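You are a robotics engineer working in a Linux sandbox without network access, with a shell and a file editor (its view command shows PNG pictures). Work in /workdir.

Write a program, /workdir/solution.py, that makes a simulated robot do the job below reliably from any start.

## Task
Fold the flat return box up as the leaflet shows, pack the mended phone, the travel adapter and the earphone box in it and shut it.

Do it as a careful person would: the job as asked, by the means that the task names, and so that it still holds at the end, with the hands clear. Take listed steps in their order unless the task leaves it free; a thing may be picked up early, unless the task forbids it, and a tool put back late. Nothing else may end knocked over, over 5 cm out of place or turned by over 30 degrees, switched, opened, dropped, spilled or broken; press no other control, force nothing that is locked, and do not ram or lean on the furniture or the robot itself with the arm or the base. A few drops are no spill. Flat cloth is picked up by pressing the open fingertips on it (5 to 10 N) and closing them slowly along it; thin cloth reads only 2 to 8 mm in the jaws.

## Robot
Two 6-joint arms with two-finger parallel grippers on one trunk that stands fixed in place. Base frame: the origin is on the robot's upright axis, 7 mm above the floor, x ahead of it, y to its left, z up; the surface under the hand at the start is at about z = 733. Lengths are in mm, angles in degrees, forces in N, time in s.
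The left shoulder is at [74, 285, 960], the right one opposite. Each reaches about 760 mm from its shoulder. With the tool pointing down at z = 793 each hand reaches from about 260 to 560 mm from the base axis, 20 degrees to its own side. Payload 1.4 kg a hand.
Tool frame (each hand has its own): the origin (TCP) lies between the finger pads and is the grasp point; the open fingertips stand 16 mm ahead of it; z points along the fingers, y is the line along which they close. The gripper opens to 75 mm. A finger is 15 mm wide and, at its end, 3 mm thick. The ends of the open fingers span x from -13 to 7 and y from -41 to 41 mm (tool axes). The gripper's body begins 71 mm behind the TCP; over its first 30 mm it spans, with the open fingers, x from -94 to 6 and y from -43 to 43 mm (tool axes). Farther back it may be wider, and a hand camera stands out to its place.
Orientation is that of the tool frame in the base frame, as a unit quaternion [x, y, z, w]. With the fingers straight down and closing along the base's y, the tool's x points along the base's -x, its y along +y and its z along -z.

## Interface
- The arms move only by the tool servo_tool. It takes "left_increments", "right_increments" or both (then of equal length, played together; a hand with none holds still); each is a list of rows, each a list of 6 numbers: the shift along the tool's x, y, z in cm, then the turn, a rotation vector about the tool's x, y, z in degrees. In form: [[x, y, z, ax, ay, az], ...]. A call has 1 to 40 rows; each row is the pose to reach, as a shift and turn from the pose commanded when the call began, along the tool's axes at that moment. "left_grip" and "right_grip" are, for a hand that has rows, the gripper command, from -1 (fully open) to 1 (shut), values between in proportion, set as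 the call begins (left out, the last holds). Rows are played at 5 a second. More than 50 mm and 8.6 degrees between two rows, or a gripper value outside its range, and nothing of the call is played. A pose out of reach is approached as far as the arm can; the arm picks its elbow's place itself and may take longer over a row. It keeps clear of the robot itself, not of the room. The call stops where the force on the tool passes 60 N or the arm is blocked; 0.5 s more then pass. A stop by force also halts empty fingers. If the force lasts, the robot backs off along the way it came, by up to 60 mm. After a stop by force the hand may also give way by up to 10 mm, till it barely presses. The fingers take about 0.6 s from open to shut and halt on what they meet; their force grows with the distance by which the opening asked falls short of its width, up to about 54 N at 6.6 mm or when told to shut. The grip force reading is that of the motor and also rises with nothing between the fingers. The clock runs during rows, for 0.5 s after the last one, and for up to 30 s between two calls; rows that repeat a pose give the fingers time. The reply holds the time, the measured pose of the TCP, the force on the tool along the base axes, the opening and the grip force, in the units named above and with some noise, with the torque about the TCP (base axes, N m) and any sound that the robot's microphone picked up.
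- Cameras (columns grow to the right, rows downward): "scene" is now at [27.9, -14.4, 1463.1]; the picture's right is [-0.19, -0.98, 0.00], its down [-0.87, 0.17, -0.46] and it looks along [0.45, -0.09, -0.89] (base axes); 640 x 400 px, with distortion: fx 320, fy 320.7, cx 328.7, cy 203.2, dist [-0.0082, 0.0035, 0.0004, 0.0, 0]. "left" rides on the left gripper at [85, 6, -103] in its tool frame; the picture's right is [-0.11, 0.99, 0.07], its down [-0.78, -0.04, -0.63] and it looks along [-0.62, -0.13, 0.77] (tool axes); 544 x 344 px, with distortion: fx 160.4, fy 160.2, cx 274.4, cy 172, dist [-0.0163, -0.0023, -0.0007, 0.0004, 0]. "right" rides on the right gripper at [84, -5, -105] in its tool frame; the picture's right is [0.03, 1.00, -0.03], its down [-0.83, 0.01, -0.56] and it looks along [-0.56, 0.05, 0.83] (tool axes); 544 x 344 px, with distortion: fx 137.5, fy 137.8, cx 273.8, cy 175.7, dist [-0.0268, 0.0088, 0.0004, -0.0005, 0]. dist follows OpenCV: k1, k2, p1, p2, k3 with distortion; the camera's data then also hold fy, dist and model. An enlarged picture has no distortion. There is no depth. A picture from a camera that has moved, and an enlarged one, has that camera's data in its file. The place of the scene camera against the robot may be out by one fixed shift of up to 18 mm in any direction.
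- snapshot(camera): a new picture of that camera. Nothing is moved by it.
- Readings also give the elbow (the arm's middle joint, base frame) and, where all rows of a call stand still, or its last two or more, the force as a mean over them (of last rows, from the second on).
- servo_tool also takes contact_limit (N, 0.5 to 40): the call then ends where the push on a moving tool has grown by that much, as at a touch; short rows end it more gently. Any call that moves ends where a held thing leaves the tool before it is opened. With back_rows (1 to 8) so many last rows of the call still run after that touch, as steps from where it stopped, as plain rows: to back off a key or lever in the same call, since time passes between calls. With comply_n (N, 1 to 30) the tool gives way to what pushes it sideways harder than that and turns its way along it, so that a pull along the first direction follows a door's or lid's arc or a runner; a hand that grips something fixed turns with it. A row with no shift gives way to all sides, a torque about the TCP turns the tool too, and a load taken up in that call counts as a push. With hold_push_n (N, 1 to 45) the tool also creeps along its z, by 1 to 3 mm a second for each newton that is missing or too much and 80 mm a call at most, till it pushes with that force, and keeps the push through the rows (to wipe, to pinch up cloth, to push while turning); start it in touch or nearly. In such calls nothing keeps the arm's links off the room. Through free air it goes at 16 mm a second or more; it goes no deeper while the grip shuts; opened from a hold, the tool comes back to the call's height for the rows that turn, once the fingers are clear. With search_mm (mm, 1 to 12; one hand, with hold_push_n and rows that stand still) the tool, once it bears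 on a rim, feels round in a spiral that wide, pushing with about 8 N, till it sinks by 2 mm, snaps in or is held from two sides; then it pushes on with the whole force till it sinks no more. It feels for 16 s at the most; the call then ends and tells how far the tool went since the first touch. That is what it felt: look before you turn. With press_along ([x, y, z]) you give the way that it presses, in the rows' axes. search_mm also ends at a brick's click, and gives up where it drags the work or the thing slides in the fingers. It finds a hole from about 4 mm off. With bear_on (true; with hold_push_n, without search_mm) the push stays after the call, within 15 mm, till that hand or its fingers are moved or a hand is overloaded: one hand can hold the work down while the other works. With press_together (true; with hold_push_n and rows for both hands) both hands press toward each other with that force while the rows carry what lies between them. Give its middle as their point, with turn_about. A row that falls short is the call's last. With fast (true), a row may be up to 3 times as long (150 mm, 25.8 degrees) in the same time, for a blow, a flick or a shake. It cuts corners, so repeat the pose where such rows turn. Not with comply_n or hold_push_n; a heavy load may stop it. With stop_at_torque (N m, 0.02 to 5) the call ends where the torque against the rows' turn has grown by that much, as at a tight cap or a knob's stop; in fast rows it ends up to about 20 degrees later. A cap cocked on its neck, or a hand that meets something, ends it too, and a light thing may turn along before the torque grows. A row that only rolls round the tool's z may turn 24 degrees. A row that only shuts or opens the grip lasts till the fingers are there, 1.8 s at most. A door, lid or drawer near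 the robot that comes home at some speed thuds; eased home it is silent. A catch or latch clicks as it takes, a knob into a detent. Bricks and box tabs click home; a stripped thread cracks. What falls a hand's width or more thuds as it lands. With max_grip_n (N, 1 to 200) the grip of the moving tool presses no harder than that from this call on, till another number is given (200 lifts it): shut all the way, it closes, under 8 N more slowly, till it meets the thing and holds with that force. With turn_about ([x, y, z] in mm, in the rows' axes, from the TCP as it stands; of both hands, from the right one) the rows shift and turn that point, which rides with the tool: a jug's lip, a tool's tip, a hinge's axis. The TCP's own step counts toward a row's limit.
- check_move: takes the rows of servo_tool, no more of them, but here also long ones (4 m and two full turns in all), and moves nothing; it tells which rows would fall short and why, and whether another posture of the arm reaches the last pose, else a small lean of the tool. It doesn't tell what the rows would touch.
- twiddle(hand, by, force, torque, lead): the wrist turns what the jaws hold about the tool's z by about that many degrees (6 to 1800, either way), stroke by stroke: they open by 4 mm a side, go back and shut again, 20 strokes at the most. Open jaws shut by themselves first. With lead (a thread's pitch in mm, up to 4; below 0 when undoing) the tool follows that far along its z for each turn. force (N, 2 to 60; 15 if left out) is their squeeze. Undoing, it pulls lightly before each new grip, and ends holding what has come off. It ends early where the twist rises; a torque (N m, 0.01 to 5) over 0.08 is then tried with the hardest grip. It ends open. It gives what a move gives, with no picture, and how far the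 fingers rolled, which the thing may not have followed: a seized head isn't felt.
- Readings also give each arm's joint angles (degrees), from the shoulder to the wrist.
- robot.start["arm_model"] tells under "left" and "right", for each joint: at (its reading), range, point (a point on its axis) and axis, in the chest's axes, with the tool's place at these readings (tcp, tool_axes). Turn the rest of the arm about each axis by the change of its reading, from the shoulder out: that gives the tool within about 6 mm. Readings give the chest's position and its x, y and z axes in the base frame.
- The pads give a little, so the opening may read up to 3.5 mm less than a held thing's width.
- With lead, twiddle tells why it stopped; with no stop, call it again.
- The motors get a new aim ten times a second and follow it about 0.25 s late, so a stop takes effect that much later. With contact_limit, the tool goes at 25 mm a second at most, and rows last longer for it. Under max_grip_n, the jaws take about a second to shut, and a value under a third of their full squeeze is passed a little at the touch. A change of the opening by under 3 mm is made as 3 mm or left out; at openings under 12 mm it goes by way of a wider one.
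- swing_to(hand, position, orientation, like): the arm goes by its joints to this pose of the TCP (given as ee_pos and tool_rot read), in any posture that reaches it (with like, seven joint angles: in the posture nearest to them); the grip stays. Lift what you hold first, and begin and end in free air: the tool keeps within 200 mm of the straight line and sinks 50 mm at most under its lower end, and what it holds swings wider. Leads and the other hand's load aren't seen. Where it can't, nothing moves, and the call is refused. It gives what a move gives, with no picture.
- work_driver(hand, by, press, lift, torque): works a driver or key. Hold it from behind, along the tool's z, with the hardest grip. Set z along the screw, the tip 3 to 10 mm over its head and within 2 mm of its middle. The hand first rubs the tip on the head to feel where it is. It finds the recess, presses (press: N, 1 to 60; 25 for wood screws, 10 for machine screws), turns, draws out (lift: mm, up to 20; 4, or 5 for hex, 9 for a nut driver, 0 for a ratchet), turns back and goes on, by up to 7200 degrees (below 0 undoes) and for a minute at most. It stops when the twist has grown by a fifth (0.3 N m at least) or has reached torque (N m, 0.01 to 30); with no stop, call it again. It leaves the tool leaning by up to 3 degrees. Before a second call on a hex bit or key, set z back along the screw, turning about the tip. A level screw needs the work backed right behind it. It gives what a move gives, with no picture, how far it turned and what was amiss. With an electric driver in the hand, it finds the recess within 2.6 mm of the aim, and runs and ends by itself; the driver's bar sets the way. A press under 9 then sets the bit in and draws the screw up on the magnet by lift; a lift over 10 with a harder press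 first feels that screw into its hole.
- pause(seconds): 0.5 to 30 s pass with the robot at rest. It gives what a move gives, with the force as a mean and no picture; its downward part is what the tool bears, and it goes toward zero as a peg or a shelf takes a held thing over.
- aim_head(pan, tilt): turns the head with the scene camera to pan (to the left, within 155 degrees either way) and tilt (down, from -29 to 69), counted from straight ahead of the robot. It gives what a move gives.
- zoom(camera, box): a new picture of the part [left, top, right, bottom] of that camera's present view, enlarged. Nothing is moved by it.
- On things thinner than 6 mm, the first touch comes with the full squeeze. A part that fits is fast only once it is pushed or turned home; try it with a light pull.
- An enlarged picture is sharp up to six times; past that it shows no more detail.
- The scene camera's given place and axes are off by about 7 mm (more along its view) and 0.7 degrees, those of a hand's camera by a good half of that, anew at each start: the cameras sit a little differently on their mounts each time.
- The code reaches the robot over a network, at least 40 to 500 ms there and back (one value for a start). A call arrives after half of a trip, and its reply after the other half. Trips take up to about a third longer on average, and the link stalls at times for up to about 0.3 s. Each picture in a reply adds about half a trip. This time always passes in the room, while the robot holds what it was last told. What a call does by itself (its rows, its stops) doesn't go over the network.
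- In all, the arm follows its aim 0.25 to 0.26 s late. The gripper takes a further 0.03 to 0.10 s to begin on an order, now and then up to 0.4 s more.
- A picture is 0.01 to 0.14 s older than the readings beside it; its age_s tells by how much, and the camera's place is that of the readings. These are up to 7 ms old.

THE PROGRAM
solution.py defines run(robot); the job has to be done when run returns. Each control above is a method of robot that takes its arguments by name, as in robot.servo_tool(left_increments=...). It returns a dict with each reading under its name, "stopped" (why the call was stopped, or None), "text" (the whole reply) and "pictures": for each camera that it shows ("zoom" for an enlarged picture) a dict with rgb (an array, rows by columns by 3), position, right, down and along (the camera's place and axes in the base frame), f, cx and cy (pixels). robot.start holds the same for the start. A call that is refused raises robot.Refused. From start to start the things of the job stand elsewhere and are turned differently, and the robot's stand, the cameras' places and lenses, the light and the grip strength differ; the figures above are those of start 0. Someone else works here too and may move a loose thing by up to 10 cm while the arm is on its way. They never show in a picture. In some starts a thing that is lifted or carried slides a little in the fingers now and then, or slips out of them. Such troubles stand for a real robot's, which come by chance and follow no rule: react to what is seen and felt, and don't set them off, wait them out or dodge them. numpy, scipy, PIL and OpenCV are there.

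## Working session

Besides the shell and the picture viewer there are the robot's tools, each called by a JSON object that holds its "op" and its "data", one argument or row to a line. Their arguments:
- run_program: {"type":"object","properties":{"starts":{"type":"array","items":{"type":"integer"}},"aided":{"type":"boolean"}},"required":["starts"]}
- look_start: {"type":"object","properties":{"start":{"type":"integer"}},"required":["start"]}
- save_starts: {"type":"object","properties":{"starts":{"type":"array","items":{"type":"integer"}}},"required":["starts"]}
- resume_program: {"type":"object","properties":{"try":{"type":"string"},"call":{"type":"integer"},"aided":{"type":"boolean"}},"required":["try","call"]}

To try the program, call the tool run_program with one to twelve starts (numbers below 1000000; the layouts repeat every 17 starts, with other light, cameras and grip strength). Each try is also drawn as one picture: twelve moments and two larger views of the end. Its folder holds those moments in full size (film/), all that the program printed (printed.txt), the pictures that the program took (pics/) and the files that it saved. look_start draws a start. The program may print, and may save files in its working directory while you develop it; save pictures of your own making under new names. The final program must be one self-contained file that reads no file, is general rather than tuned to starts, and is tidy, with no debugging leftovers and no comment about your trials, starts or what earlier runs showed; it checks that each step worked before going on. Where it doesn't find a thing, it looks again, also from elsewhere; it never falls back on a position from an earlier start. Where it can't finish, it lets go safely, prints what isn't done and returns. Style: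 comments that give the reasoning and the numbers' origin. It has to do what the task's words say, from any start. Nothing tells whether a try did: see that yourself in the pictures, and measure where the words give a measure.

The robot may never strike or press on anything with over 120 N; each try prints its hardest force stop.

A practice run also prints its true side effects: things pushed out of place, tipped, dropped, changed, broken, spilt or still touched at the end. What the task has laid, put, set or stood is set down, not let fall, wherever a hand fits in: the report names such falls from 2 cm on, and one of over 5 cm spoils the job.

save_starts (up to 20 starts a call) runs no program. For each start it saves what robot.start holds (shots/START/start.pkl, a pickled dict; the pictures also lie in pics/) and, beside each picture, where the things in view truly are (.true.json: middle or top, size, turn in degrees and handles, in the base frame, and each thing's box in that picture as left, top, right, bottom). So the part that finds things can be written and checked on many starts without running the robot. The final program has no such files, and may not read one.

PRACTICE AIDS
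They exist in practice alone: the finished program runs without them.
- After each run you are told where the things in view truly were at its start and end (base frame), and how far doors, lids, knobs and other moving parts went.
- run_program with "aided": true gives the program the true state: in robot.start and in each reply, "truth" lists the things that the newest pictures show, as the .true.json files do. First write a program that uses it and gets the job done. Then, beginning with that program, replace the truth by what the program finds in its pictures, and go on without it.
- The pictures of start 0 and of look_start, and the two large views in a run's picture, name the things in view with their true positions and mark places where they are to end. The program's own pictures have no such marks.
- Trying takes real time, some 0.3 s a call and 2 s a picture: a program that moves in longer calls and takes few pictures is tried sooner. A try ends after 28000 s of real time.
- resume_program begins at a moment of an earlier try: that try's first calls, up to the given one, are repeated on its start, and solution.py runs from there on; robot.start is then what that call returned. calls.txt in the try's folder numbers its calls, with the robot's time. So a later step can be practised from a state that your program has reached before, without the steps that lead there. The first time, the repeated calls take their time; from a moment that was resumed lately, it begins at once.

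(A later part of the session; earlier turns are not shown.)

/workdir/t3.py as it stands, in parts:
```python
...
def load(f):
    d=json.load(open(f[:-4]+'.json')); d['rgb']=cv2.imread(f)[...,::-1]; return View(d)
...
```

```bash
cd /workdir && cat src/job.py
```

```text
# ---------------------------------------------------------------- the job
HOLD = 36.0          # N on the card: with a friction of 0.45 on the table it withstands the prying finger


def attitude(heading, lean_x=0.0, lean_y=0.0, sign=1):
    """Tool axes with the camera side toward heading and the hand leaning toward +x, +y; sign -1 mirrors in y."""
    return rotv(np.radians([-sign * lean_y, lean_x, 0])) @ rot(EZ, sign * (heading - 180)) @ DOWN


def shifted(t, by):
    return pose(t[:3, :3], t[:3, 3] + by)


class Job:
    def __init__(self, rig):
        self.rig = rig
        self.box = np.eye(4)
        self.angles = {name: 0.0 for name in FOLDS}

    def at(self, axes, point, tip=TIP):
        """The tool pose that puts its point tip at a point of the box frame."""
        return self.box @ pose(axes, np.asarray(point, float) - axes @ np.asarray(tip, float))

    def along(self, vector):
        return self.box[:3, :3] @ np.asarray(vector, float)

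    def tip(self, arm):
        return apply(inv(self.box) @ arm.now, TIP)

    def travel(self, targets, height=90.0, grip=None):
        """Up, across with the fingertips at least so high over the table, and down to the targets."""
        paths = {}
        for arm, target in targets.items():
            ends = [shifted(t, EZ * max(0.0, self.box[2, 3] + height - apply(t, TIP)[2])) for t in (arm.goal, target)]
            paths[arm] = ends + [target]
        self.rig.move(paths, speed=160, push={arm: np.zeros(3) for arm in targets},
                      grip=None if grip is None else {arm: grip for arm in targets}, dwell=1)

    def let_up(self, arm, by=(0, 0, 30)):
        """Take the push off where the hand is, then move away."""
        here = arm.stay()
        self.rig.move({arm: [here, shifted(here, self.along(by))]}, push={arm: np.zeros(3)}, speed=70)
        if arm.adrift:
            self.rig.anchor(arm)

    def hold(self, arm, x, y, heading=125, pitch=5):
        """Pin the card down with shut fingertips, the hand leaning out of the other's way."""
        axes = attitude(heading, pitch, 28, arm.sign)
        other = self.rig.other(arm)
        self.travel({arm: self.at(axes, (x, arm.sign * y, 30)),
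                     other: self.at(attitude(180, 0, 15, other.sign), (max(x - 60, -20), other.sign * 170, 90))}, grip=0)
        self.rig.move({arm: self.at(axes, (x, arm.sign * y, 0))}, speed=45)
        self.rig.move({arm: arm.now}, push={arm: HOLD * self.along((0, -0.3 * arm.sign, -1))}, dwell=1)
        self.say("hold", arm)  # DEV

    def pry(self, arm, heading, edge, inward, crease, top, push, lift, lean=(0, 0), pitch=0):
        """Raise a flat panel: a fingertip presses against its cut edge and takes it up by friction."""
        rig, holder = self.rig, self.rig.other(arm)
        edge, inward = np.array([*edge, 0.0]), np.array([*inward, 0.0])
        axes = rot(np.cross(inward, EZ), 2.5) @ attitude(heading, pitch, lean[0], arm.sign)
        self.travel({arm: self.at(axes, edge - 9 * inward + 25 * EZ)}, height=65, grip=0)
        rig.move({arm: self.at(axes, edge - 9 * inward - 2 * EZ)}, speed=40, dwell=1)
        brace = HOLD * self.along((0, -0.15 * holder.sign, -1)) - self.along(0.6 * push * inward)
        rig.move({arm: shifted(arm.stay(), self.along(2 * inward - EZ)), holder: holder.goal},
                 push={arm: self.along(4 * inward - 8 * EZ), holder: brace})
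        rig.move({arm: arm.goal}, grip={arm: 14}, dwell=4)
        self.say("open", arm)  # DEV
        start = self.tip(arm)
        arm.stay()
        _, point, axis, _ = PANELS[crease]
        path, forces = [self.at(axes, start + inward)], [self.along(push * inward - 7 * EZ)]
        for angle in np.r_[0.5, 2, 5, np.arange(10, top + 1, 5)]:
            turn = turn_about(axis, (*point, 0), angle)
            tilt = (lean[1] - lean[0]) * np.clip((angle - 10) / (top - 10), 0, 1)
            path.append(self.at(rot(EX, -arm.sign * tilt) @ axes, start + apply(turn, edge) - edge))
            fade = np.interp(angle, (5, 20, 55), (1, 0.6 if crease == "front" else 0.9, 0.4))
            forces.append(self.along(turn[:3, :3] @ (fade * push * inward + lift * min(1.0, 0.1 + angle / 22) * EZ)))
        for part in (slice(0, 3), slice(3, None)):
            rig.move({arm: path[part]}, push={arm: forces[part]}, speed=60)
        self.say("pry", arm)  # DEV
        self.let_up(arm, turn[:3, :3] @ (-22 * inward - 8 * EZ))
        self.say("let go", arm)  # DEV

    def fold_side(self, arm):
        s, name = arm.sign, arm.name + " side"
        if self.angles[name] < 15:
            self.pry(arm, 180, (0, s * 140.6), (0, -s), name, 45, 10.0, 5.5)

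        def place(angle, radius=31.0):
            return self.at(attitude(180, 0, np.clip(65 - 0.3 * angle, 20, 35), s),
                           (0, s * HALF_Y, CARD / 2) + rot(EX, s * angle) @ (0, s * radius, -3))
        self.travel({arm: place(9, 62)}, height=0)
        steps = [(12, 42, 0, 0), (25, 35, 4, 3), (45, 31, 3, 5), (70, 30, 1, 6), (95, 30, 1, 6), (115, 30, 1, 6.5), (138, 30, 1, 7)]
        self.rig.move({arm: [place(a, r) for a, r, _, _ in steps]},
                      push={arm: [self.along(rot(EX, s * a) @ (0, -s * inward, turning)) for a, _, inward, turning in steps]}, speed=45)
        self.say("side", arm)  # DEV
        self.rig.take(self.rig.robot.pause(seconds=10))
        self.rig.move({arm: [place(110), place(80), place(50, 35), place(40, 60)]}, push={arm: np.zeros(3)}, speed=70)
        self.say("side free", arm)  # DEV

    def fold_ear(self, arm, end):
        s, e = arm.sign, -1 if end == "front" else 1
        side, name = arm.name + " side", f"{arm.name} {end} ear"
        path, forces = [], []
        for angle in (-35, 0, 25, 50, 75, 100, 118, 135):
            part = np.clip(angle / 100, 0, 1)
            axes = attitude(50, 0, 22 - 12 * part, s) if e < 0 else attitude(180 - 45 * part, -20, 25 - 10 * part, s)
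            panel = panel_poses({side: self.angles[side] - 6 * part, name: angle * (1 if e < 0 else 0.92)})[name]
            path.append(self.at(axes, apply(panel, (e * 106, s * 120, -5))))
            forces.append(self.along(panel[:3, 2] * 2.0 * (angle > 0)))
        self.travel({arm: path[0]}, height=80)
        self.rig.move({arm: path[1:]}, push={arm: forces[1:]}, speed=70, dwell=1)
        self.say("ear", arm)  # DEV
        self.rig.take(self.rig.robot.pause(seconds=5))
        self.rig.move({arm: path[-3:1:-1]}, push={arm: np.zeros(3)}, speed=90)
        self.say("ear free", arm)  # DEV

    def raise_front(self, arm):
        self.pry(arm, 90, (-176, arm.sign * 54), (1, 0), "front", 50, 13.0, 4.0, (10, 25))

    def roll_front(self, arm):
        rig, s = self.rig, arm.sign
        y = s * 55

        def place(x, z, width, lean=0.0):
            # The finger on the box's inner side does the pushing.
            return self.at(attitude(90, lean, 25, s), (x, y, z), (0, s * width / 2, 16))
        self.travel({arm: place(-192, 8, 0, -15)}, height=0 if self.tip(arm)[0] < -145 else 70, grip=0)
        path = [(-170, 8, -18), (-155, 35, -20), (-128, 58, -20), (-100, 74, -20)]
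        rig.move({arm: [place(x, z, 0, lean) for x, z, lean in path]}, push={arm: self.along((3, 0, 0))}, speed=60)
        self.say("front up", arm)  # DEV
        for x, z, width, lean, force in ((-85, 82, 30, -20, (2, 0, 0)), (-68, 86, 64, -20, (3, 0, 0)), (-50, 86, 64, -18, (3, 0, -1)),
                                         (-36, 76, 64, -16, (3, 0, -4)), (-29, 62, 64, -14, (3, 0, -6)), (-29, 47, 58, -10, (3, 0, -9)),
                                         (-34, 35, 45, -6, (3, 0, -10)), (-43, 25, 32, -3, (4, 0, -10)), (-54, 20, 21, 0, (4, 0, -8)),
                                         (-64, 18, 9, 0, (4, 0, -8))):
            rig.move({arm: place(x, z, width, lean)}, push={arm: self.along(force)}, grip={arm: width}, speed=45)
        self.say("roll", arm)  # DEV
        presser = rig.other(arm)
        rig.move({arm: arm.stay()}, push={arm: -7 * EZ})
        self.let_up(presser)
        axes = attitude(180, 0, 20, -s)
        self.travel({presser: self.at(axes, (-67, -s * 50, 68))}, height=80)
        self.say("above", presser)  # DEV
        rig.move({presser: self.at(axes, (-67, -s * 50, 52))}, speed=35)
        for force in (10, 20, 30, 42):
            rig.move({presser: presser.goal}, push={presser: -force * EZ}, dwell=1)
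            self.say("press", presser)  # DEV
        self.pic()  # DEV
        self.let_up(presser)
        self.say("pressed", presser)  # DEV
        rig.move({arm: arm.stay()}, push={arm: np.zeros(3)})
        rig.move({arm: arm.goal}, grip={arm: 40}, dwell=2)
        self.let_up(arm, (0, 0, 70))
        self.say("off", arm)  # DEV
        self.pic()  # DEV

    def fold_wing(self, arm, top=160):
        s, name = arm.sign, arm.name + " wing"
        if self.angles[name] < 15:
            self.pry(arm, 180, (182, s * 127.7), (0, -s), name, 55, 12.0, 5.5, pitch=-10)

        def place(angle, radius=27.0):
            return self.at(attitude(180, -12, np.clip(65 - 0.3 * angle, 20, 35), s),
                           (195, s * 87.2, CARD / 2) + rot(EX, s * angle) @ (0, s * radius, -3))
        self.travel({arm: place(9, 55)}, height=0)
        steps = [(12, 36, 0, 0), (25, 30, 4, 3), (45, 27, 3, 5), (70, 27, 1, 5), (95, 27, 1, 5), (115, 27, 1, 5), (138, 27, 1, 5), (top, 27, 0, 5)]
        self.rig.move({arm: [place(a, r) for a, r, _, _ in steps]},
                      push={arm: [self.along(rot(EX, s * a) @ (0, -s * inward, turning)) for a, _, inward, turning in steps]}, speed=45)
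        self.say("wing", arm)  # DEV
        self.rig.move({arm: [place(110), place(80), place(50, 35), place(40, 60)]}, push={arm: np.zeros(3)}, speed=70)
        self.say("wing free", arm)  # DEV

    def fold_flap(self, arm):
        s = arm.sign
        if self.angles["flap"] < 12:
            self.pry(arm, 90, (293.5, s * 58), (-1, 0), "flap", 55, 15.0, 6.5, (30, 30), pitch=-3)

        def place(angle, radius=40.0):
            return self.at(attitude(110, -6, 30, s), rot(-EY, angle) @ (radius, 0, 0) + (260.5, s * 55, -9.5))
        self.travel({arm: place(18, 54)}, height=55, grip=0)
        steps = [(22, 0, 0), (30, 4, 3), (45, 3, 4), (70, 1, 4), (100, 0, 4)]
        self.rig.move({arm: [place(a) for a, _, _ in steps]},
                      push={arm: [self.along(rot(-EY, a) @ (-inward, 0, turning)) for a, inward, turning in steps]}, speed=45)
        self.say("flap", arm)  # DEV
        self.rig.move({arm: [place(70), place(40, 55)]}, push={arm: np.zeros(3)}, speed=70)
        self.say("flap free", arm)  # DEV

    def on_flap(self, arm, back, lid, flap, overlap, away=0.0):
        """The pose with the fingers reaching so far over the flap's end, on its outer side."""
        s, slope = arm.sign, back + lid + flap
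        panel = panel_poses({"back": back, "lid": lid, "flap": flap})["flap"]
        axes = attitude(95, np.interp(back + lid, (10, 55, 145, 170), (-4, -16, -16, -30)), np.interp(back + lid, (20, 70, 120, 150), (30, 42, 42, 30)), s)
        # The flank bears on the edge at first; once the flap leans forward, the tip bears on its face.
        flank = self.at(axes, apply(panel, (293.5, s * 15, 0)) + away * EX, (0, -s * (2.5 + 0.27 * overlap), 16 - overlap))
        tip = self.at(axes, apply(panel, (293.5 - overlap, s * 5, -4 - away)))
        return blend(flank, tip, np.clip((slope - 115) / 20, 0, 1))

    def swing_lid(self, arm, angles, overlap):
        """Hook over the flap's end and draw the lid through these pairs of back wall and lid angles."""
        now, flap = (self.angles["back"], self.angles["lid"]), self.angles["flap"]
        target = self.on_flap(arm, *now, flap, overlap, 15)
        self.travel({arm: target}, height=apply(inv(self.box) @ target, TIP)[2] + overlap + 25, grip=0)
        self.rig.move({arm: self.on_flap(arm, *now, flap, overlap, -4)}, push={arm: self.along((-2, 0, 0))}, speed=50, dwell=1)
        self.say("hook", arm)  # DEV
        for a in [a for a in angles if sum(a) > sum(now) + 8]:
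            target = self.on_flap(arm, *a, flap + 8, overlap)
            x, _, z = apply(inv(self.box) @ target, TIP)
            self.rig.move({arm: target}, push={arm: self.along((-1.8 * (x + HALF_X) / z, 0, -1.8))}, speed=50)
            self.say("swing", arm)  # DEV

    def plant(self, arm, x, lean):
        """Stand the shut fingers on the table as a stop for the box."""
        axes = attitude(90, lean, 35, arm.sign)
        self.travel({arm: self.at(axes, (x, arm.sign * 3, 15))}, height=75, grip=0)
        self.rig.move({arm: self.at(axes, (x, arm.sign * 3, 1))}, speed=35, dwell=1)
        self.rig.move({arm: arm.stay()}, push={arm: -12 * EZ}, dwell=1)
        self.say("stop", arm)  # DEV

    def shut(self, arm):
        rig, s, stop = self.rig, arm.sign, self.rig.other(arm)
        self.plant(stop, -80, -16)
        self.swing_lid(arm, [(55, 10), (70, 15), (85, 20), (90, 30)], 16)
        rig.move({arm: arm.stay()}, push={arm: self.along((-1, 0, -2))})
        self.let_up(stop, (-10, -s * 40, 8))
        axes = attitude(90, 0, 35, -s)
        rig.move({stop: [self.at(axes, p) for p in ((-90, -s * 150, 20), (110, -s * 150, 75), (110, -s * 40, 75))]})
        self.say("round", arm)  # DEV
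        self.pic(half=150)  # DEV
        self.plant(stop, 98, 0)
        bias = np.zeros(3)
        for lid, flap in ((42, 68), (52, 70), (57, 82), (61, 96), (65, 106), (73, 106), (81, 104)):
            true_look(self)  # DEV
            poses = panel_poses({"back": 90, "lid": lid, "flap": flap})
            levers = [apply(poses["flap"], (277.5, 0, 0)) - apply(poses[n], (*PANELS[n][1], 1.5)) for n in ("lid", "flap")]
            fx, fz = np.linalg.solve([[-r[2], r[0]] for r in levers], (220, 190 * np.clip((flap - 55) / 25, 0, 1)))
            fx = min(fx, 7.0) * (flap > 75)
            target = self.on_flap(arm, 90, lid, flap, 16)
            for _ in range(3):
                rig.move({arm: target}, push={arm: self.along((fx, 0, max(fz, -2 - 0.4 * fx))) + bias}, speed=35, dwell=1)
                lack = apply(target, TIP) - apply(arm.now, TIP)
                self.say("tuck %d %d lack %s" % (lid, flap, np.round(lack)), arm)  # DEV
                if np.linalg.norm(lack) < 4:
                    break
                bias = np.clip(bias + 0.2 * lack, -5, 5)
        self.pic(half=130)  # DEV
        rig.move({arm: arm.stay()}, push={arm: self.along((3, 0, -6))}, dwell=1)
        self.let_up(stop, (12, -s * 10, 80))
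        self.say("stop off", arm)  # DEV
        checkpoint(rig, "tucked")  # DEV
        self.press_home(stop)

    def press_home(self, arm):
        rig, s = self.rig, arm.sign
        axes = attitude(90, 0, 35, s)
        rig.move({arm: [self.at(axes, (5, s * 10, z)) for z in (88, 64)]}, push={arm: [np.zeros(3), -7 * EZ]}, speed=50, dwell=1)
        self.say("on lid", arm)  # DEV
        self.let_up(rig.other(arm), (-25, -s * 20, 30))
        self.say("tuck off", arm)  # DEV
        for force in (12, 20, 30):
            rig.move({arm: self.at(axes, (5, s * 10, 53))}, push={arm: self.along((-2, 0, -force))}, speed=30, dwell=1)
            self.say("down", arm)  # DEV
        rig.take(rig.robot.pause(seconds=15))
        self.say("press", arm)  # DEV
        self.let_up(arm, (0, 0, 90))
        self.pic(half=130)  # DEV
        self.say("free", arm)  # DEV
        rig.take(rig.robot.pause(seconds=30))  # DEV
        self.say("later", arm)  # DEV

    def slide(self, arm, to):
        """The pinning finger eases off and takes the box along until its middle is at this place."""
        self.rig.move({arm: arm.goal}, push={arm: -7 * EZ}, dwell=1)
        by = np.r_[np.asarray(to) - self.box[:2, 3], 0]
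        here = arm.stay()
        self.rig.move({arm: [here, shifted(here, by)]}, push={arm: 3.5 * unit(by) - 7 * EZ}, speed=50, dwell=1)
        self.say("slide", arm)  # DEV
        self.box = shifted(self.box, (apply(arm.now, TIP) - apply(here, TIP)) * (1, 1, 0))
        if DRY: self.rig.robot.truth["box"]["centre"] = list(self.box[:3, 3] + 1.5 * EZ)  # DEV

    def fold_back(self, arm):
        """Fold the back wall's crease with the lid pinned flat: the stiff tray is the lever."""
        s = arm.sign

        def place(angle, away=0.0):
            floor = panel_poses({"rock": angle})["floor"]
            return self.at(attitude(90, -8, 35, s), apply(floor, (-75 - away, s * 45, 36)))
        self.travel({arm: place(0, 14)}, height=75, grip=0)
        self.rig.move({arm: place(0, -1)}, push={arm: self.along((6, 0, 0))}, speed=35, dwell=1)
        self.say("at front", arm)  # DEV
        angles = np.arange(8, 89, 10)
        self.rig.move({arm: [place(a) for a in angles]}, push={arm: [self.along(rot(EY, a) @ (8, 0, 0)) for a in angles]}, speed=55)
        if DRY: self.angles.update(rock=88, back=88); self.rig.move({arm: arm.goal})  # DEV
        self.say("rock", arm)  # DEV
        self.pic((80, 0, 100))  # DEV
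        self.rig.take(self.rig.robot.pause(seconds=10))
        self.rig.move({arm: [place(70), place(55)]}, push={arm: [self.along(rot(EY, a) @ (5, 0, -1)) for a in (70, 55)]}, speed=60)
        self.let_up(arm, (-20, 0, 30))
        self.say("rocked", arm)  # DEV

    def right_tray(self, arm):
        """Press the tipped tray down on the table, which swings the lid up."""
        s, rock = arm.sign, self.angles["rock"]

        def place(angle, off=0.0):
            return self.at(attitude(100, 5 + angle / 4, 28, s), apply(panel_poses({"rock": angle})["floor"], (10, s * 5, CARD + off)))
        self.travel({arm: place(rock, 85)}, height=100, grip=0)
        self.rig.move({arm: [place(a) for a in np.linspace(rock, 0, 5)] + [place(0, -3)]}, speed=50)
        self.say("righted", arm)  # DEV
```

```bash
cd /workdir && cat exp/base2.py exp/aid.py exp/e7.py exp/e12.py exp/p1.py dry.py t3.py ed.py mont.py
```

```text
ALL=np.vstack(list(CUT_EDGES.values()))
def flat_edges(v,cam,rng):
    P=ALL[:,:3].copy(); N=ALL[:,3:]
    facing=((cam[:3,3]-P)*N).sum(1)>0
    P[:,2]=np.where(facing,1.9,3)
    u=v.project(P,cam); t=v.project(P+np.cross(EZ,N),cam)-u; n=np.c_[t[:,1],-t[:,0]]; n/=np.linalg.norm(n,axis=1)[:,None]+1e-9
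    n*=np.sign(((v.project(P+N,cam)-u)*n).sum(1))[:,None]
    s=np.arange(-rng-3,rng+3.01,.5)
    pr=sample(v.rgb,u[:,None]+s[None,:,None]*n[:,None])
    f=pr[...,0]-pr[...,2]; g=f[:,:-4]-f[:,4:]; sg=s[2:-2]
    sc=g*np.exp(-.5*(sg/rng)**2); sc[:,:4]=0; sc[:,-4:]=0
    k=np.clip(sc.argmax(1),4,len(sg)-5); I=np.arange(len(k))
    w=np.clip(g[I[:,None],k[:,None]+np.arange(-4,5)]-.2*g[I,k][:,None],0,None)
    d=sg[k]+(w*np.arange(-4,5)*.5).sum(1)/(w.sum(1)+1e-9)
    out=pr[I,k+2+5]; ins=pr[I,k+2-5]
    ok=v.inside(u+d[:,None]*n,4)&v.inside(u,2)&(g[I,k]>12)&(out[:,2]>ins[:,2]*1.05)
    return P[ok],(u+d[:,None]*n)[ok],n[ok]
def flat_fit(v,cam,coarse):
    if coarse:
        f=cv2.GaussianBlur(v.rgb[...,0]-v.rgb[...,2],(0,0),2.5); best=(-1e9,)
        for roll in (-6,-3,0,3,6):
            c=cam@twist(np.array([0,0,0,0,0,roll]))
            for ax in np.arange(-14,14.1,1.4):
                for ay in np.arange(-11.2,11.3,1.4):
                    cc=c@twist(np.array([0,0,0,ax,ay,0])); u=v.project(np.stack([ALL[::2,:3]-8*ALL[::2,3:],ALL[::2,:3]+8*ALL[::2,3:]]),cc)
                    x=sample(f,u); sc=((x[0]-x[1])*v.inside(u).all(0)).sum()
                    if sc>best[0]: best=(sc,cc)
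        cam=best[1]
    for rng in (10,8,5,3,2,2):
        P,u,n=flat_edges(v,cam,rng)
        for it in range(3):
            res=lambda x:((v.project(P,cam@twist(x))-u)*n).sum(1)
            r=res(np.zeros(6)); J=np.stack([(res(e*.01)-r)/.01 for e in np.eye(6)],1)
            w=1/(1+(r/(rng*.25))**2); H=J.T@(J*w[:,None])
            cam=cam@twist(-np.linalg.solve(H+np.eye(6)*rng*rng*.01,J.T@(w*r)))
    return cam,np.linalg.inv(H+1e-6*np.eye(6))*.25,(len(r),round(float(np.median(abs(r))),2))
def boxT(robot):
    global Z0
    b=robot.truth['box']; R=rot(EZ,b['yaw']+90); t=np.radians(b['tilt']); p=np.array(b['centre'])-R@[71.5*(1-np.cos(t)),0,1.5+71.5*np.sin(t)]
    if 'Z0' not in globals(): Z0=p[2]
    p[2]=Z0; return pose(R,p)
def tip(B,R,p,t=(0,0,16)):
    return B@pose(R,np.array(p,float)-R@np.array(t,float))
PARK={'left':pose(DOWN,(290,330,900)),'right':pose(DOWN,(270,-380,900))}
def calib(G,B):
    B0=pose(np.eye(3),B[:3,3])
    G.move({a:PARK[a.name] for a in G.arms},grip={a:0 for a in G.arms})
    for a in G.arms:
        s=a.sign
        for k,(p,tx,ty,roll) in enumerate([((-20,20,90),0,0,0),((-30,110,70),35,0,0),((-70,60,70),10,-25,60),((20,30,70),10,10,-70),((-40,-50,70),20,-10,20),((60,100,80),-5,5,-30),((-110,20,60),0,-20,0)]):
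            t=tip(B0,rot(EX,-s*tx)@rot(EY,ty)@rot(EZ,-s*roll)@DOWN,np.array(p)*[1,s,1])
            if a.margin(a.solve(t))<4: continue
            G.move({a:t},dwell=2,free=True); v=G.hand_view(a)
            cam,cov,ql=flat_fit(v,inv(B)@v.pose,k<2); a.sightings.append((v.q,B@cam,cov)); r=a.calibrate()
        G.robot.note(a.name,r,a.errors,a.lag())
        G.move({a:PARK[a.name]},dwell=2,free=True)
def show(G,a,tag=''):
    R=G.robot; b=R.truth['box']; Bi=inv(boxT(R)); p=apply(a.now,TIP)
    R.note(tag,a.name[0],'tip',apply(Bi,p),'e',Bi[:3,:3]@(p-apply(a.goal,TIP)),'F',Bi[:3,:3]@a.force,'w%.0f'%a.width,R.angles(),' '.join(str(int(v)) for v in b['centre']+[b['yaw'],b['tilt']]),G.heard); G.heard=''
def zoom_at(G,P,half):
    v=G.scene0; u,w_=v.project(np.array(P)); w=half*v.f[0]/((np.asarray(P)-v.pose[:3,3])@v.pose[:3,2]); h=w*0.625
    return G.robot.zoom(camera='scene',box=[int(max(0,u-w)),int(max(0,w_-h)),int(min(640,u+w)),int(min(400,w_+h))])['pictures']['zoom']
import base64,zlib
def checkpoint(G,name):
    G.take(G.robot.pause(seconds=0.5))
    st={'arms':[{k:(v if k!='kin' else v.__dict__) for k,v in a.__dict__.items()} for a in G.arms],'scene0':{k:v for k,v in G.scene0.__dict__.items() if k!='rgb'},'truth':G.robot.truth}
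    open('ck_%s.txt'%name,'w').write('\nSTATE=%r\n'%base64.b64encode(zlib.compress(pickle.dumps(st)))); G.robot.note('CHECKPOINT',name)
def begin(robot):
    if 'STATE' not in globals():
        G=Rig(robot); G.scene0=View(robot.start['pictures']['scene']); calib(G,boxT(robot)); robot.snapshot(camera='scene'); checkpoint(G,'cal'); return G
    st=pickle.loads(zlib.decompress(base64.b64decode(STATE)))
    def mk(c,d):
        o=c.__new__(c); o.__dict__.update(d); return o
    arms=[mk(Arm,{**d,'kin':mk(Kinematics,d['kin'])}) for d in st['arms']]
    robot.truth={**st['truth'],**robot.truth}
    return mk(Rig,dict(robot=robot,left=arms[0],right=arms[1],arms=tuple(arms),heard='',scene0=mk(View,st['scene0'])))

TN={'front':'front wall','top':'wall top','inner':'inner wall','back':'back wall','flap':'lid flap','left wing':'left lid wing','right wing':'right lid wing'}
def true_look(J,*a,**k):
    R=J.rig.robot; J.box=boxT(R); J.angles['rock']=R.truth['box']['tilt']
    for n in FOLDS:
        t=R.truth.get(TN.get(n,n))
        if t: J.angles[n]=t['now']
def _say(J,tag,a=None):
    R=J.rig.robot; b=R.truth['box']; d=inv(J.box)@boxT(R); G=J.rig
    A={n:round(R.truth[n]['now']) for n in R.seen if 'now' in R.truth[n]}; old=J.__dict__.setdefault('_old',{})
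    ch=' '.join('%s=%d'%(''.join(w[0] for w in n.split()) if n!='lid' else 'lid',v) for n,v in sorted(A.items()) if v!=old.get(n,0)); old.update(A)
    I=lambda v:','.join('%.0f'%x for x in v)
    off=np.r_[d[:3,3],np.degrees(rotvec_of(d[:3,:3]))[2],b['tilt']]
    R.note(tag,*([a.name[0],I(J.tip(a)),'F',I(J.box[:3,:3].T@a.force),'w%.0f'%a.width] if a else []),ch,'BOX '+I(off) if abs(off).max()>1.5 else '',G.heard[J.__dict__.get('_h',0):]); J._h=len(G.heard)
Job.say=_say
Job.pic=lambda J,p=(0,0,30),half=170: zoom_at(J.rig,apply(J.box,p),half)
def drag(J,to,y=80):
    G=J.rig; ax={a:attitude(180,0,20,a.sign) for a in G.arms}
    J.travel({a:J.at(ax[a],(-20*(y<80),a.sign*y,30)) for a in G.arms},grip=0)
    DRY and J.say('dragtravel')
    G.move({a:J.at(ax[a],(-20*(y<80),a.sign*y,0)) for a in G.arms},speed=45)
    G.move({a:a.now for a in G.arms},push={a:(0,0,-5) for a in G.arms},dwell=1)
    P={a:[blend(J.box,to,s)@inv(J.box)@a.now for s in np.linspace(.1,1,10)] for a in G.arms}
    G.move(P,push={a:4*unit(P[a][-1][:3,3]-P[a][0][:3,3])-5*EZ for a in G.arms},speed=50,dwell=1)
    for a in G.arms: J.say('drag',a)
    if DRY: G.robot.truth['box'].update(centre=list(to[:3,3]+[0,0,1.5]),yaw=-90)
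    G.move({a:[a.now,shifted(a.now,40*EZ)] for a in G.arms},push={a:(0,0,0) for a in G.arms})
def lidframe(J):
    """box frame from the lid lying flat"""
    t=J.rig.robot.truth['lid']; ax=np.array(t['axis']); yaw=np.degrees(np.arctan2(ax[0],-ax[1])); R=rot(EZ,yaw)
    p=np.array(t['pivot'])-R@(121,0,0); p[2]=Z0; J.rig.robot.note('lidframe',p-J.box[:3,3],yaw); J.box=pose(R,p)

def main(robot):
    G=begin(robot); L,R=G.arms; J=Job(G); true_look(J)
    if J.angles['front']+J.angles['top']+J.angles['inner']>8: J.roll_front(L); return checkpoint(G,'tray')
    if J.angles['left side']>50:
        J.let_up(R); J.hold(R,18,28); true_look(J); return front(J)
    drag(J,pose(np.eye(3),(430,-10,J.box[2,3]))); true_look(J); robot.note(J.box[:3,3])
    for a in (L,R):
        J.hold(G.other(a),-3,10); true_look(J)
        J.fold_side(a); true_look(J)
        if J.angles[a.name+' side']<60 and not DRY: return
        if DRY: J.angles[a.name+' side']=76
        for e in ('front','back'): J.fold_ear(a,e)
        J.let_up(G.other(a))
    J.hold(R,18,28); true_look(J); J.pic(); checkpoint(G,'ears')
    front(J)
def front(J):
    L=J.rig.left
    J.raise_front(L); J.pic(); true_look(J)
    if J.angles['front']+J.angles['top']+J.angles['inner']<8 and not DRY: return
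    checkpoint(J.rig,'front'); J.roll_front(L); checkpoint(J.rig,'tray')

XN=315
def main(robot):
    G=begin(robot); L,R=G.arms; J=Job(G); true_look(J); A=J.angles
    def look(p=(100,0,30),half=230,rock=None,**k):
        J.pic(p,half); true_look(J); J.say('look')
        if DRY:
            [robot.truth.setdefault(TN.get(n.replace('_',' '),n),{}).update(now=v) for n,v in k.items()]
            if rock is not None: robot.truth['box'].update(tilt=rock,centre=list(apply(J.box@panel_poses({'rock':rock})['floor'],(0,0,1.5))))
        true_look(J)
    def lidlook(**k): look(apply(panel_poses({n:k.get(n,A[n]) for n in ('back','lid','rock')})['lid'],(215,0,0)),120,**k)
    if A['lid']>60: return J.press_home(R)
    if A['left wing']<30:
        if A['back']<30:
            J.hold(R,10,0); J.slide(R,(XN,-10)); J.let_up(R,(0,0,60)); true_look(J); robot.note(J.box[:3,3]); J.hold(R,185,25,pitch=-10); true_look(J); J.fold_back(L); look(rock=46,back=46)
            if A['back']<35: return
            J.travel({L:J.at(attitude(180,0,15),(60,190,150))}); checkpoint(G,'six')
        J.fold_wing(L); lidlook(left_wing=83); J.fold_flap(L); lidlook(flap=50); J.let_up(R,(0,0,60))
        J.hold(L,185,25,pitch=-10); true_look(J); J.fold_wing(R); lidlook(right_wing=83); J.let_up(L,(0,0,60)); checkpoint(G,'seven')
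        if min(A['flap']+40,A['left wing'],A['right wing'])<70: return
    if A['right wing']<30:
        J.hold(L,185,25,pitch=-10); true_look(J); J.fold_wing(R); lidlook(right_wing=83); J.let_up(L,(0,0,60)); checkpoint(G,'seven')
        if A['right wing']<70: return
    if A['rock']>10:
        J.travel({R:PARK['right']}); J.right_tray(L); look(rock=0); J.slide(L,(420,-10)); J.let_up(L,(0,0,70)); lidlook(); checkpoint(G,'up')
        if A['back']<35: return
    J.shut(L)

def main(robot):
    G=Rig(robot)
    G.move({a:pose(attitude(180+25,0,0,a.sign),(230,a.sign*430,940)) for a in G.arms},speed=200,grip={a:0 for a in G.arms})
    robot.note([a.q for a in G.arms])
    robot.aim_head(pan=-4,tilt=61)
    robot.snapshot(camera='scene')
    for b in ([190,110,460,290],[90,110,330,290],[320,100,560,300]): robot.zoom(camera='scene',box=b)
    robot.aim_head(pan=150,tilt=0)
"""dry run of solution.py (needs STATE): reach margins and arm-arm clearance per step"""
import sys,pickle
from scipy.spatial import cKDTree
exec(open('/workdir/solution.py').read()); DRY=True
def boxpts(x0,x1,y0,y1,z0,z1,d=12):
    g=np.stack(np.meshgrid(*[np.linspace(a,b,max(2,int(abs(b-a)/d)+1)) for a,b in((x0,x1),(y0,y1),(z0,z1))]),-1).reshape(-1,3); return g
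def cyl(a,b,r):
    u=unit(b-a); v=unit(np.cross(u,[.3,.5,.8])); w=np.cross(u,v); th=np.linspace(0,6.28,14)
    return np.vstack([a+(b-a)*s+rr*(np.outer(np.cos(th),v)+np.outer(np.sin(th),w)) for s in np.linspace(0,1,int(np.linalg.norm(b-a)/14)+2) for rr in ((r,r/2) if s in(0,1) else (r,))])
def handpts(w):
    P=[]
    for z in np.arange(16,-73,-8.):
        x=np.interp(-z,[-16,0,15,30,42],[-8,-28,-46,-66,-95]); th=np.interp(-z,[-16,0,15,30,42,70],[2.5,6,11,18,27,30])
        for s in(1,-1): P.append(boxpts(x,6,s*w/2,s*(w/2+th),z,z))
    P+=[boxpts(-95,6,-46,46,-60,-80),cyl(np.array([-44,0,-75.]),np.array([-44,0,-195.]),30),boxpts(-98,-74,-16,16,-80,-110),boxpts(-15,75,-6,6,-119,-131),boxpts(73,104,-16,16,-105,-140)]
    return np.vstack(P)
def cloud(a,q,true=True):
    e=a.errors*true
    t,p,ax=a.kin.chain(q+e[:6]); p=p+e[6:9]; T=a.true_pose(q,e); c=apply(T,(-44,0,-165))
    return apply(T,handpts(a.width)),np.vstack([cyl(c,c+100*ax[4],45),cyl(p[3]-45*ax[3],p[3]+45*ax[3],45),cyl(p[2],p[3],55),cyl(p[3],c+70*ax[4],40)])
TRACK=[]; import os; MODES=eval(os.environ.get('M','(1,0)'))
def boxcloud(B,angles,skip=('floor',)):
    out=[]
    for n,T in panel_poses(angles).items():
        if n in skip: continue
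        o=np.array(PANELS[n][3],np.float32); g=boxpts(o[:,0].min(),o[:,0].max(),o[:,1].min(),o[:,1].max(),1.5,1.5,4)[::2]
        out.append(apply(B@T,g[[cv2.pointPolygonTest(o,(float(p[0]),float(p[1])),True)>-.5 for p in g]]))
    return np.vstack(out)
class Fake:
    truth={}; seen=set(); start={}
    def note(s,*a): pass
    def __getattr__(s,n): return lambda **k:None
stat=[99,99,None,99,99,99]; JOB=[]; _i=Job.__init__
def init(J,*a): _i(J,*a); JOB.append(J)
Job.__init__=init; CL={}
_aim=Arm.aim
def aim(a,q,push): _aim(a,q,push); return q,a.q_aim.copy()
def play(G,aims,grips=None,**o):
    for a,w in (grips or {}).items(): a.width=w
    n=max(map(len,aims.values()))
    for i in range(n):
        for a,r in aims.items():
            a.q,a.q_aim=r[min(i,len(r)-1)]; m=a.margin(a.q)
            if m<stat[0]: stat[0]=m; stat[2]=(a.name,np.round(a.q).tolist())
        if (n-1-i)%3: continue
        TRACK.append([None]+[(a.q.copy(),a.width) for a in G.arms])
        J=JOB[0]; key=(J.box.tobytes(),str(J.angles))
        if key not in CL: CL[key]=cKDTree(boxcloud(J.box,J.angles))
        for a in G.arms:
            P=np.vstack(cloud(a,a.q)); P=P[np.linalg.norm(P-apply(a.now,TIP),axis=1)>65]; stat[5]=min(stat[5],CL[key].query(P,distance_upper_bound=60)[0].min())
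        for true in MODES:
            A,B=[cloud(a,a.q if true else a.q_aim,true) for a in G.arms]
            stat[1]=min(stat[1],cKDTree(A[0]).query(B[0],distance_upper_bound=60)[0].min())
            stat[3]=min(stat[3],cKDTree(np.vstack(A)).query(B[1],distance_upper_bound=60)[0].min(),cKDTree(B[0]).query(A[1],distance_upper_bound=60)[0].min())
            P=np.vstack(A+B); stat[4]=min(stat[4],np.hypot(np.maximum(P[:,0]-145,0),np.maximum(abs(P[:,2]-885)-15,0)).min())
    return True
Arm.aim=aim; Rig.play=play; Arm.learn_friction=lambda *a:0; Rig.settle=lambda *a,**k:0; Rig.take=lambda *a:0
def say(J,tag,a=None):
    if stat[0]<10 or min(stat[1],stat[3],stat[4],stat[5]+10)<22: print(tag,'margin %.0f'%stat[0],stat[2] if stat[0]<10 else '','hands %.0f wrists %.0f plate %.0f box %.0f'%(stat[1],stat[3],stat[4],stat[5]))
    stat[:]=99,99,None,99,99,99
    for t in TRACK: t[0]=t[0] or tag
Job.say=say; Job.pic=lambda *a,**k:0; checkpoint=lambda *a:0
_s=Arm.solve
def solve(a,t,near=None):
    global LAST; q=_s(a,t,near); LAST=(a.name,np.round(t[:3,3]),q if q is None else np.round(q)); return q
Arm.solve=solve
if __name__=='__main__':
    try: main(Fake()); print('dry ok')
    except Failed: print([f.name+':%d'%f.lineno for f in traceback.extract_tb(sys.exc_info()[2])][1:-1],LAST)
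import sys,pickle,json,glob,time
exec(open('src/kin.py').read()+open('src/model.py').read()+open('src/eyes.py').read())
np.set_printoptions(precision=1,suppress=True,linewidth=200)
def load(f):
    d=json.load(open(f[:-4]+'.json')); d['rgb']=cv2.imread(f)[...,::-1]; return View(d)
if __name__=='__main__':
  out=[]
  for n in (19,24,27):
    v=load(f'runs/047_start{n}/pics/003_scene.png'); t=tone_of(v.rgb)
    X,Y=np.meshgrid(np.arange(340,720,4),np.arange(-450,450,4)); o=sample(t,v.project(np.stack([X,Y,X*0+738],-1))).reshape(-1,3)
    tab=np.median(o[o[:,0]<np.percentile(o[:,0],60)],0); w=o[:,0]-tab[0]; card=np.median(w[(w>.42)&(w<1.1)])
    S=Sight(v,tab,card); t0=time.time(); A={n:0. for n in FOLDS}
    R=[S.fit_box(flat_pose(430,-50,735,y),A,{},220,55) for y in (0,90,180,270)]; B=max(R,key=lambda r:r[2])[0]
    print([int(r[2]) for r in R],B[:3,3],yaw_of(B),S.misfit(B,A),time.time()-t0)
    z=load(f'runs/047_start{n}/pics/004_zoom.png'); cam,cov=locate_camera(z,inv(B)@z.pose); B2=z.pose@inv(cam); print(B2[:3,3],np.degrees(rotvec_of(B2[:3,:3])),np.sqrt(np.diag(cov)))
    out.append(np.dstack([S.table,S.flutes,S.card])*255)
  cv2.imwrite('pics/a.png',cv2.resize(np.hstack(out),None,fx=.75,fy=.75))
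import re
def sub(path,old,new,count=1):
    s=open(path).read(); assert s.count(old)>=1,('missing',old); assert count!=1 or s.count(old)==1,('many',old); open(path,'w').write(s.replace(old,new))
def method(path,text):
    """replace (or append) methods/functions given as text"""
    s=open(path).read(); ind=re.match(r'\n*( *)',text).group(1)
    for part in re.split(r'\n+(?=%sdef )'%ind,'\n'+text.strip('\n'))[1:]:
        name=re.match(r' *def (\w+)',part).group(1)
        m=re.search(r'^%sdef %s\(.*?\n(?=\n*(?:^ {0,%d}\S|\Z))'%(ind,name,len(ind)),s,re.S|re.M)
        s=s[:m.start()]+part+'\n'+s[m.end():] if m else s.rstrip('\n')+'\n\n'+('' if ind else '\n')+part+'\n'
    open(path,'w').write(s)
import sys,glob
from PIL import Image,ImageDraw
# mont.py cols width files...
cols=int(sys.argv[1]); w=int(sys.argv[2]); fs=sys.argv[3:]
h=int(w*0.63); W=Image.new('RGB',(cols*w,((len(fs)+cols-1)//cols)*h))
for i,f in enumerate(fs):
    im=Image.open(f).convert('RGB'); k=min(w/im.width,h/im.height); im=im.resize((int(im.width*k),int(im.height*k)),Image.LANCZOS)
    im=im.point(lambda v:int(255*(v/255)**0.75))
    ImageDraw.Draw(im).text((3,3),f.split('/')[-1][:-4],fill=(255,255,0))
    W.paste(im,((i%cols)*w,(i//cols)*h))
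W.save('/workdir/pics/a.png')
```

```bash
cd /workdir && ls runs | tail -8 && ls runs/046*/ runs/046*/pics | head -40 && cat runs/046*/notes.txt | cut -c1-170 | head -50; python3 -c "
import json
for t in json.load(open('shots/0/pics/000_scene.true.json')) if isinstance(json.load(open('shots/0/pics/000_scene.true.json')),list) else json.load(open('shots/0/pics/000_scene.true.json'))['things']: print(str(t)[:200])
" | head -30
```

```text
042_start4
043_start4
044_start4
045_start4
046_start4
047_start19
047_start24
047_start27
runs/046_start4/:
calls.txt
ck_tucked.txt
film
film.png
log.pkl
notes.txt
pics
printed.txt
solution.py

runs/046_start4/pics:
306_zoom.json
306_zoom.png
325_zoom.json
325_zoom.png
337_zoom.json
337_zoom.png
[3] stop r -86,-7,1 F -1,-2,14 w0 bw=40 fw=90 iw=98 lbe=86 lfe=90 llw=84 ls=89 lid=-1 rbe=87 rs=89 wt=81  
[5] hook l 213,5,132 F -2,0,0 w0 lid=0 lf=76 rlw=83 BOX -7,-2,0,0,0 
[6] swing l 137,5,176 F 2,-1,1 w0 lid=3 lf=61 BOX -7,-2,0,1,0 
[7] swing l 72,6,188 F 2,-0,2 w0 bw=83 lid=6 lf=60 BOX -8,-1,0,2,0 
[8] swing l 15,7,186 F 2,0,1 w0 bw=90 lid=15 BOX -8,0,0,2,0 
[9] swing l -23,6,165 F 1,-1,2 w0 lid=30 lf=70 BOX -8,0,0,2,0 
[12] round l -27,6,162 F 1,0,2 w0 lbe=90 lid=32 lf=69 rbe=90 BOX -8,0,0,2,0 
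[16] stop r 93,-2,0 F 1,-2,19 w0 lf=68 BOX -8,0,0,2,0 
[17] tuck 42 68 lack [ 0. -2.  3.] l -42,7,143 F 2,-1,-0 w0 lid=44 lf=64 rlw=84  
[18] tuck 52 70 lack [ 0. -2.  4.] l -57,7,121 F -0,-0,1 w0 llw=86 lid=54  
[19] tuck 52 70 lack [ 1. -1.  4.] l -57,6,121 F 0,0,2 w0   
[20] tuck 57 82 lack [-20.  -3.  -6.] l -40,7,115 F -2,1,3 w0 lid=53 lf=89 BOX 8,-0,0,0,0 
[21] tuck 57 82 lack [-8. -2.  4.] l -51,7,105 F -0,-1,1 w0 llw=87 lid=58 lf=78 rfe=90 BOX 8,-0,0,0,0 
[22] tuck 57 82 lack [-4. -1.  6.] l -55,6,103 F -0,1,2 w0 lid=60 lf=72 BOX 8,-0,0,0,0 
[23] tuck 61 96 lack [ 5. -1.  4.] l -64,6,91 F -1,2,2 w0 lid=65 lf=77  
[24] tuck 61 96 lack [ 2. -2.  4.] l -61,7,92 F -2,2,1 w0 lid=64 lf=82  
[25] tuck 61 96 lack [ 0. -0.  2.] l -59,5,93 F -2,2,2 w0 lid=63 lf=86  
[26] tuck 65 106 lack [-2.  1. -4.] l -56,4,88 F -3,2,2 w0 lid=64 lf=99  
[27] tuck 65 106 lack [-2.  0. -2.] l -56,4,86 F -4,1,3 w0 lid=65 lf=100  
[28] tuck 73 106 lack [-1.  0. -4.] l -61,5,70 F -4,2,4 w0 lid=72 lf=96  
[29] tuck 81 104 lack [-4.  2. -7.] l -59,2,54 F -2,2,3 w0 lid=76 lf=103  
[30] tuck 81 104 lack [-3.  2. -6.] l -59,3,53 F -2,2,3 w0   
[31] tuck 81 104 lack [-4.  2. -6.] l -59,3,54 F -3,1,4 w0 lf=104  
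[34] stop off l -57,5,53 F -2,-0,7 w0 bw=86 lbe=89 lid=81 lf=97 rbe=89  
[35] CHECKPOINT tucked
[36] on lid r -5,-14,61 F -1,-2,10 w0 bw=87 fw=89 lid=87 rlw=88  
[37] tuck off r -8,-13,50 F 0,1,3 w0 bw=89 fw=90 lid=94 lf=86 rbe=91 rs=90  
[38] down r -9,-14,48 F 1,-2,16 w0 bw=88  
[39] down r -12,-16,45 F 2,-3,24 w0   
[40] down r -15,-18,40 F 1,-2,30 w0   
[41] press r -15,-18,40 F 1,-1,31 w0 lf=85  
[43] free r -16,-16,129 F -1,-1,-1 w0 llw=88 ls=90 lid=95  
[44] later r -16,-16,129 F -1,0,-0 w0   
{'name': 'flat return box', 'centre': [382.0, 5.0, 735.0], 'size': [183.0, 143.0, 3.0], 'yaw': -134.0, 'tilt': 0, 'foot_top_z': [733.0, 736.0], 'box': [249, 181, 343, 250]}
{'name': 'mended phone', 'centre': [324.0, 227.0, 742.0], 'size': [107.0, 45.0, 18.0], 'yaw': 143.0, 'tilt': 0, 'foot_top_z': [733.0, 751.0], 'box': [184, 221, 226, 269]}
{'name': 'flat return box inside', 'top': [383.0, 3.0, 736.0], 'size': [156.0, 106.0], 'yaw': -134.0}
{'name': 'travel adapter', 'centre': [528.0, -341.0, 745.0], 'size': [67.0, 37.0, 23.0], 'yaw': 60.0, 'tilt': 0, 'foot_top_z': [733.0, 756.0], 'box': [401, 133, 426, 149]}
{'name': 'earphone box', 'centre': [386.0, -300.0, 743.0], 'size': [65.0, 45.0, 19.0], 'yaw': -143.0, 'tilt': 0, 'foot_top_z': [733.0, 752.0], 'box': [398, 172, 430, 201]}
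{'name': 'flat return box right back ear', 'centre': [371.0, -145.0, 735.0], 'handles': [[389.0, -157.0, 735.0]], 'moves': 'turns', 'axis': [-0.69, -0.72, 0.0], 'pivot': [350.0, -127.0, 735.0], 'now':
{'name': 'flat return box right lid wing', 'centre': [446.0, -203.0, 735.0], 'handles': [[444.0, -222.0, 735.0]], 'moves': 'turns', 'axis': [-0.72, 0.69, 0.0], 'pivot': [457.0, -188.0, 735.0], 'now': 
{'name': 'flat return box right front ear', 'centre': [232.0, -11.0, 735.0], 'handles': [[218.0, 8.0, 735.0]], 'moves': 'turns', 'axis': [0.69, 0.72, 0.0], 'pivot': [252.0, -32.0, 735.0], 'now': -0.0,
{'name': 'flat return box front wall', 'centre': [313.0, 72.0, 735.0], 'moves': 'turns', 'axis': [0.69, 0.72, 0.0], 'pivot': [331.0, 54.0, 735.0], 'now': -0.0, 'shut_open': [90.0, 0.0], 'box': [236, 2
{'name': 'flat return box wall top', 'centre': [293.0, 91.0, 735.0], 'moves': 'turns', 'axis': [0.69, 0.72, 0.0], 'pivot': [295.0, 88.0, 735.0], 'now': -0.0, 'shut_open': [90.0, 0.0], 'box': [236, 227
{'name': 'flat return box inner wall', 'centre': [273.0, 110.0, 735.0], 'handles': [[262.0, 121.0, 735.0]], 'moves': 'turns', 'axis': [0.69, 0.72, 0.0], 'pivot': [291.0, 93.0, 735.0], 'now': -0.0, 'sh
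{'name': 'flat return box right side', 'centre': [302.0, -79.0, 735.0], 'moves': 'turns', 'axis': [-0.72, 0.69, 0.0], 'pivot': [319.0, -61.0, 735.0], 'now': 0.0, 'shut_open': [90.0, 0.0], 'box': [311,
{'name': 'flat return box lid', 'centre': [517.0, -125.0, 735.0], 'moves': 'turns', 'axis': [-0.69, -0.72, 0.0], 'pivot': [469.0, -79.0, 735.0], 'now': -0.0, 'shut_open': [90.0, 0.0], 'box': [312, 126
{'name': 'flat return box back wall', 'centre': [451.0, -62.0, 735.0], 'moves': 'turns', 'axis': [-0.69, -0.72, 0.0], 'pivot': [434.0, -45.0, 735.0], 'now': -0.0, 'shut_open': [90.0, 0.0], 'box': [300
{'name': 'flat return box left front ear', 'centre': [393.0, 156.0, 735.0], 'handles': [[369.0, 164.0, 735.0]], 'moves': 'turns', 'axis': [0.69, 0.72, 0.0], 'pivot': [414.0, 136.0, 735.0], 'now': -0.0
{'name': 'flat return box left side', 'centre': [463.0, 88.0, 735.0], 'moves': 'turns', 'axis': [0.72, -0.69, 0.0], 'pivot': [446.0, 70.0, 735.0], 'now': 0.0, 'shut_open': [90.0, 0.0]}
```

View /workdir/runs/046_start4/film.png

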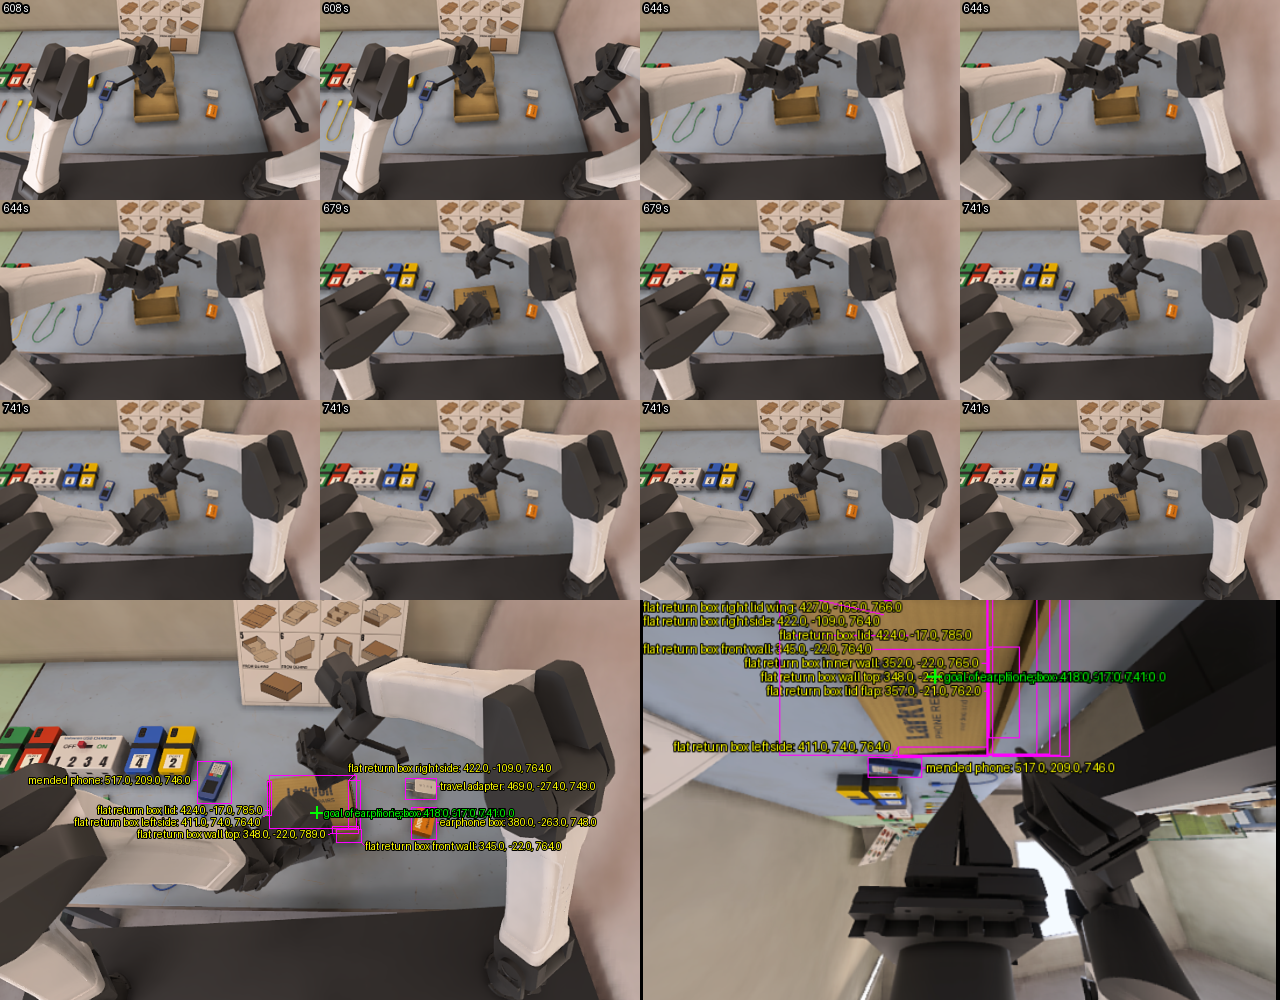

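```bash
cd /workdir && python3 mont.py 2 640 runs/047_start19/pics/003_scene.png runs/047_start24/pics/003_scene.png runs/047_start27/pics/003_scene.png runs/047_start19/pics/005_zoom.png; cat runs/047_start19/pics/003_scene.json; echo; cat runs/047_start19/pics/004_zoom.json; cat lay.py | head -30
```

```text
{"position": [32.0, -5.4, 1465.5], "right": [-0.0693, -0.9976, 0.0], "down": [-0.8727, 0.0606, -0.4845], "along": [0.4833, -0.0336, -0.8748], "f": 352.5, "cx": 316.0, "cy": 206.7, "fy": 352.9, "dist": [-0.0492, 0.0066, -0.0004, 0.0008, 0], "model": "radial", "age_s": 0.022}
{"position": [32.0, -5.4, 1465.5], "right": [-0.0693, -0.9976, 0.0], "down": [-0.8727, 0.0606, -0.4845], "along": [0.4833, -0.0336, -0.8748], "f": 769.8, "cx": 300.1, "cy": 213.1, "age_s": 0.046}import sys,pickle,json
exec(open('src/kin.py').read()+open('src/model.py').read())
out=[]
for n in map(int,sys.argv[1:]):
    s=pickle.load(open(f'shots/{n}/start.pkl','rb')); v=View(s['pictures']['scene']); T=json.load(open(f'shots/{n}/pics/000_scene.true.json'))['things']
    b=[t for t in T if t['name']=='flat return box']; z=b[0]['centre'][2] if b else 738
    k=3.2; X,Y=np.meshgrid(np.arange(950,0,-k),np.arange(560,-580,-k),indexing='ij')
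    im=sample(v.rgb,v.project(np.stack([X,Y,X*0+z],-1))); im=np.ascontiguousarray((255*(im/255)**.75).astype(np.uint8))
    for nme,p in PANELS.items():
        o=np.array(p[3])+[430,-10]; cv2.polylines(im,[np.int32(np.c_[(560-o[:,1])/k,(950-o[:,0])/k])],True,(255,0,0),1)
    cv2.putText(im,str(n),(5,20),0,.7,(255,255,0),2); out.append(im)
while len(out)%4: out.append(out[0]*0)
cv2.imwrite('pics/a.png',np.vstack([np.hstack(out[i:i+4]) for i in range(0,len(out),4)])[...,::-1])
```

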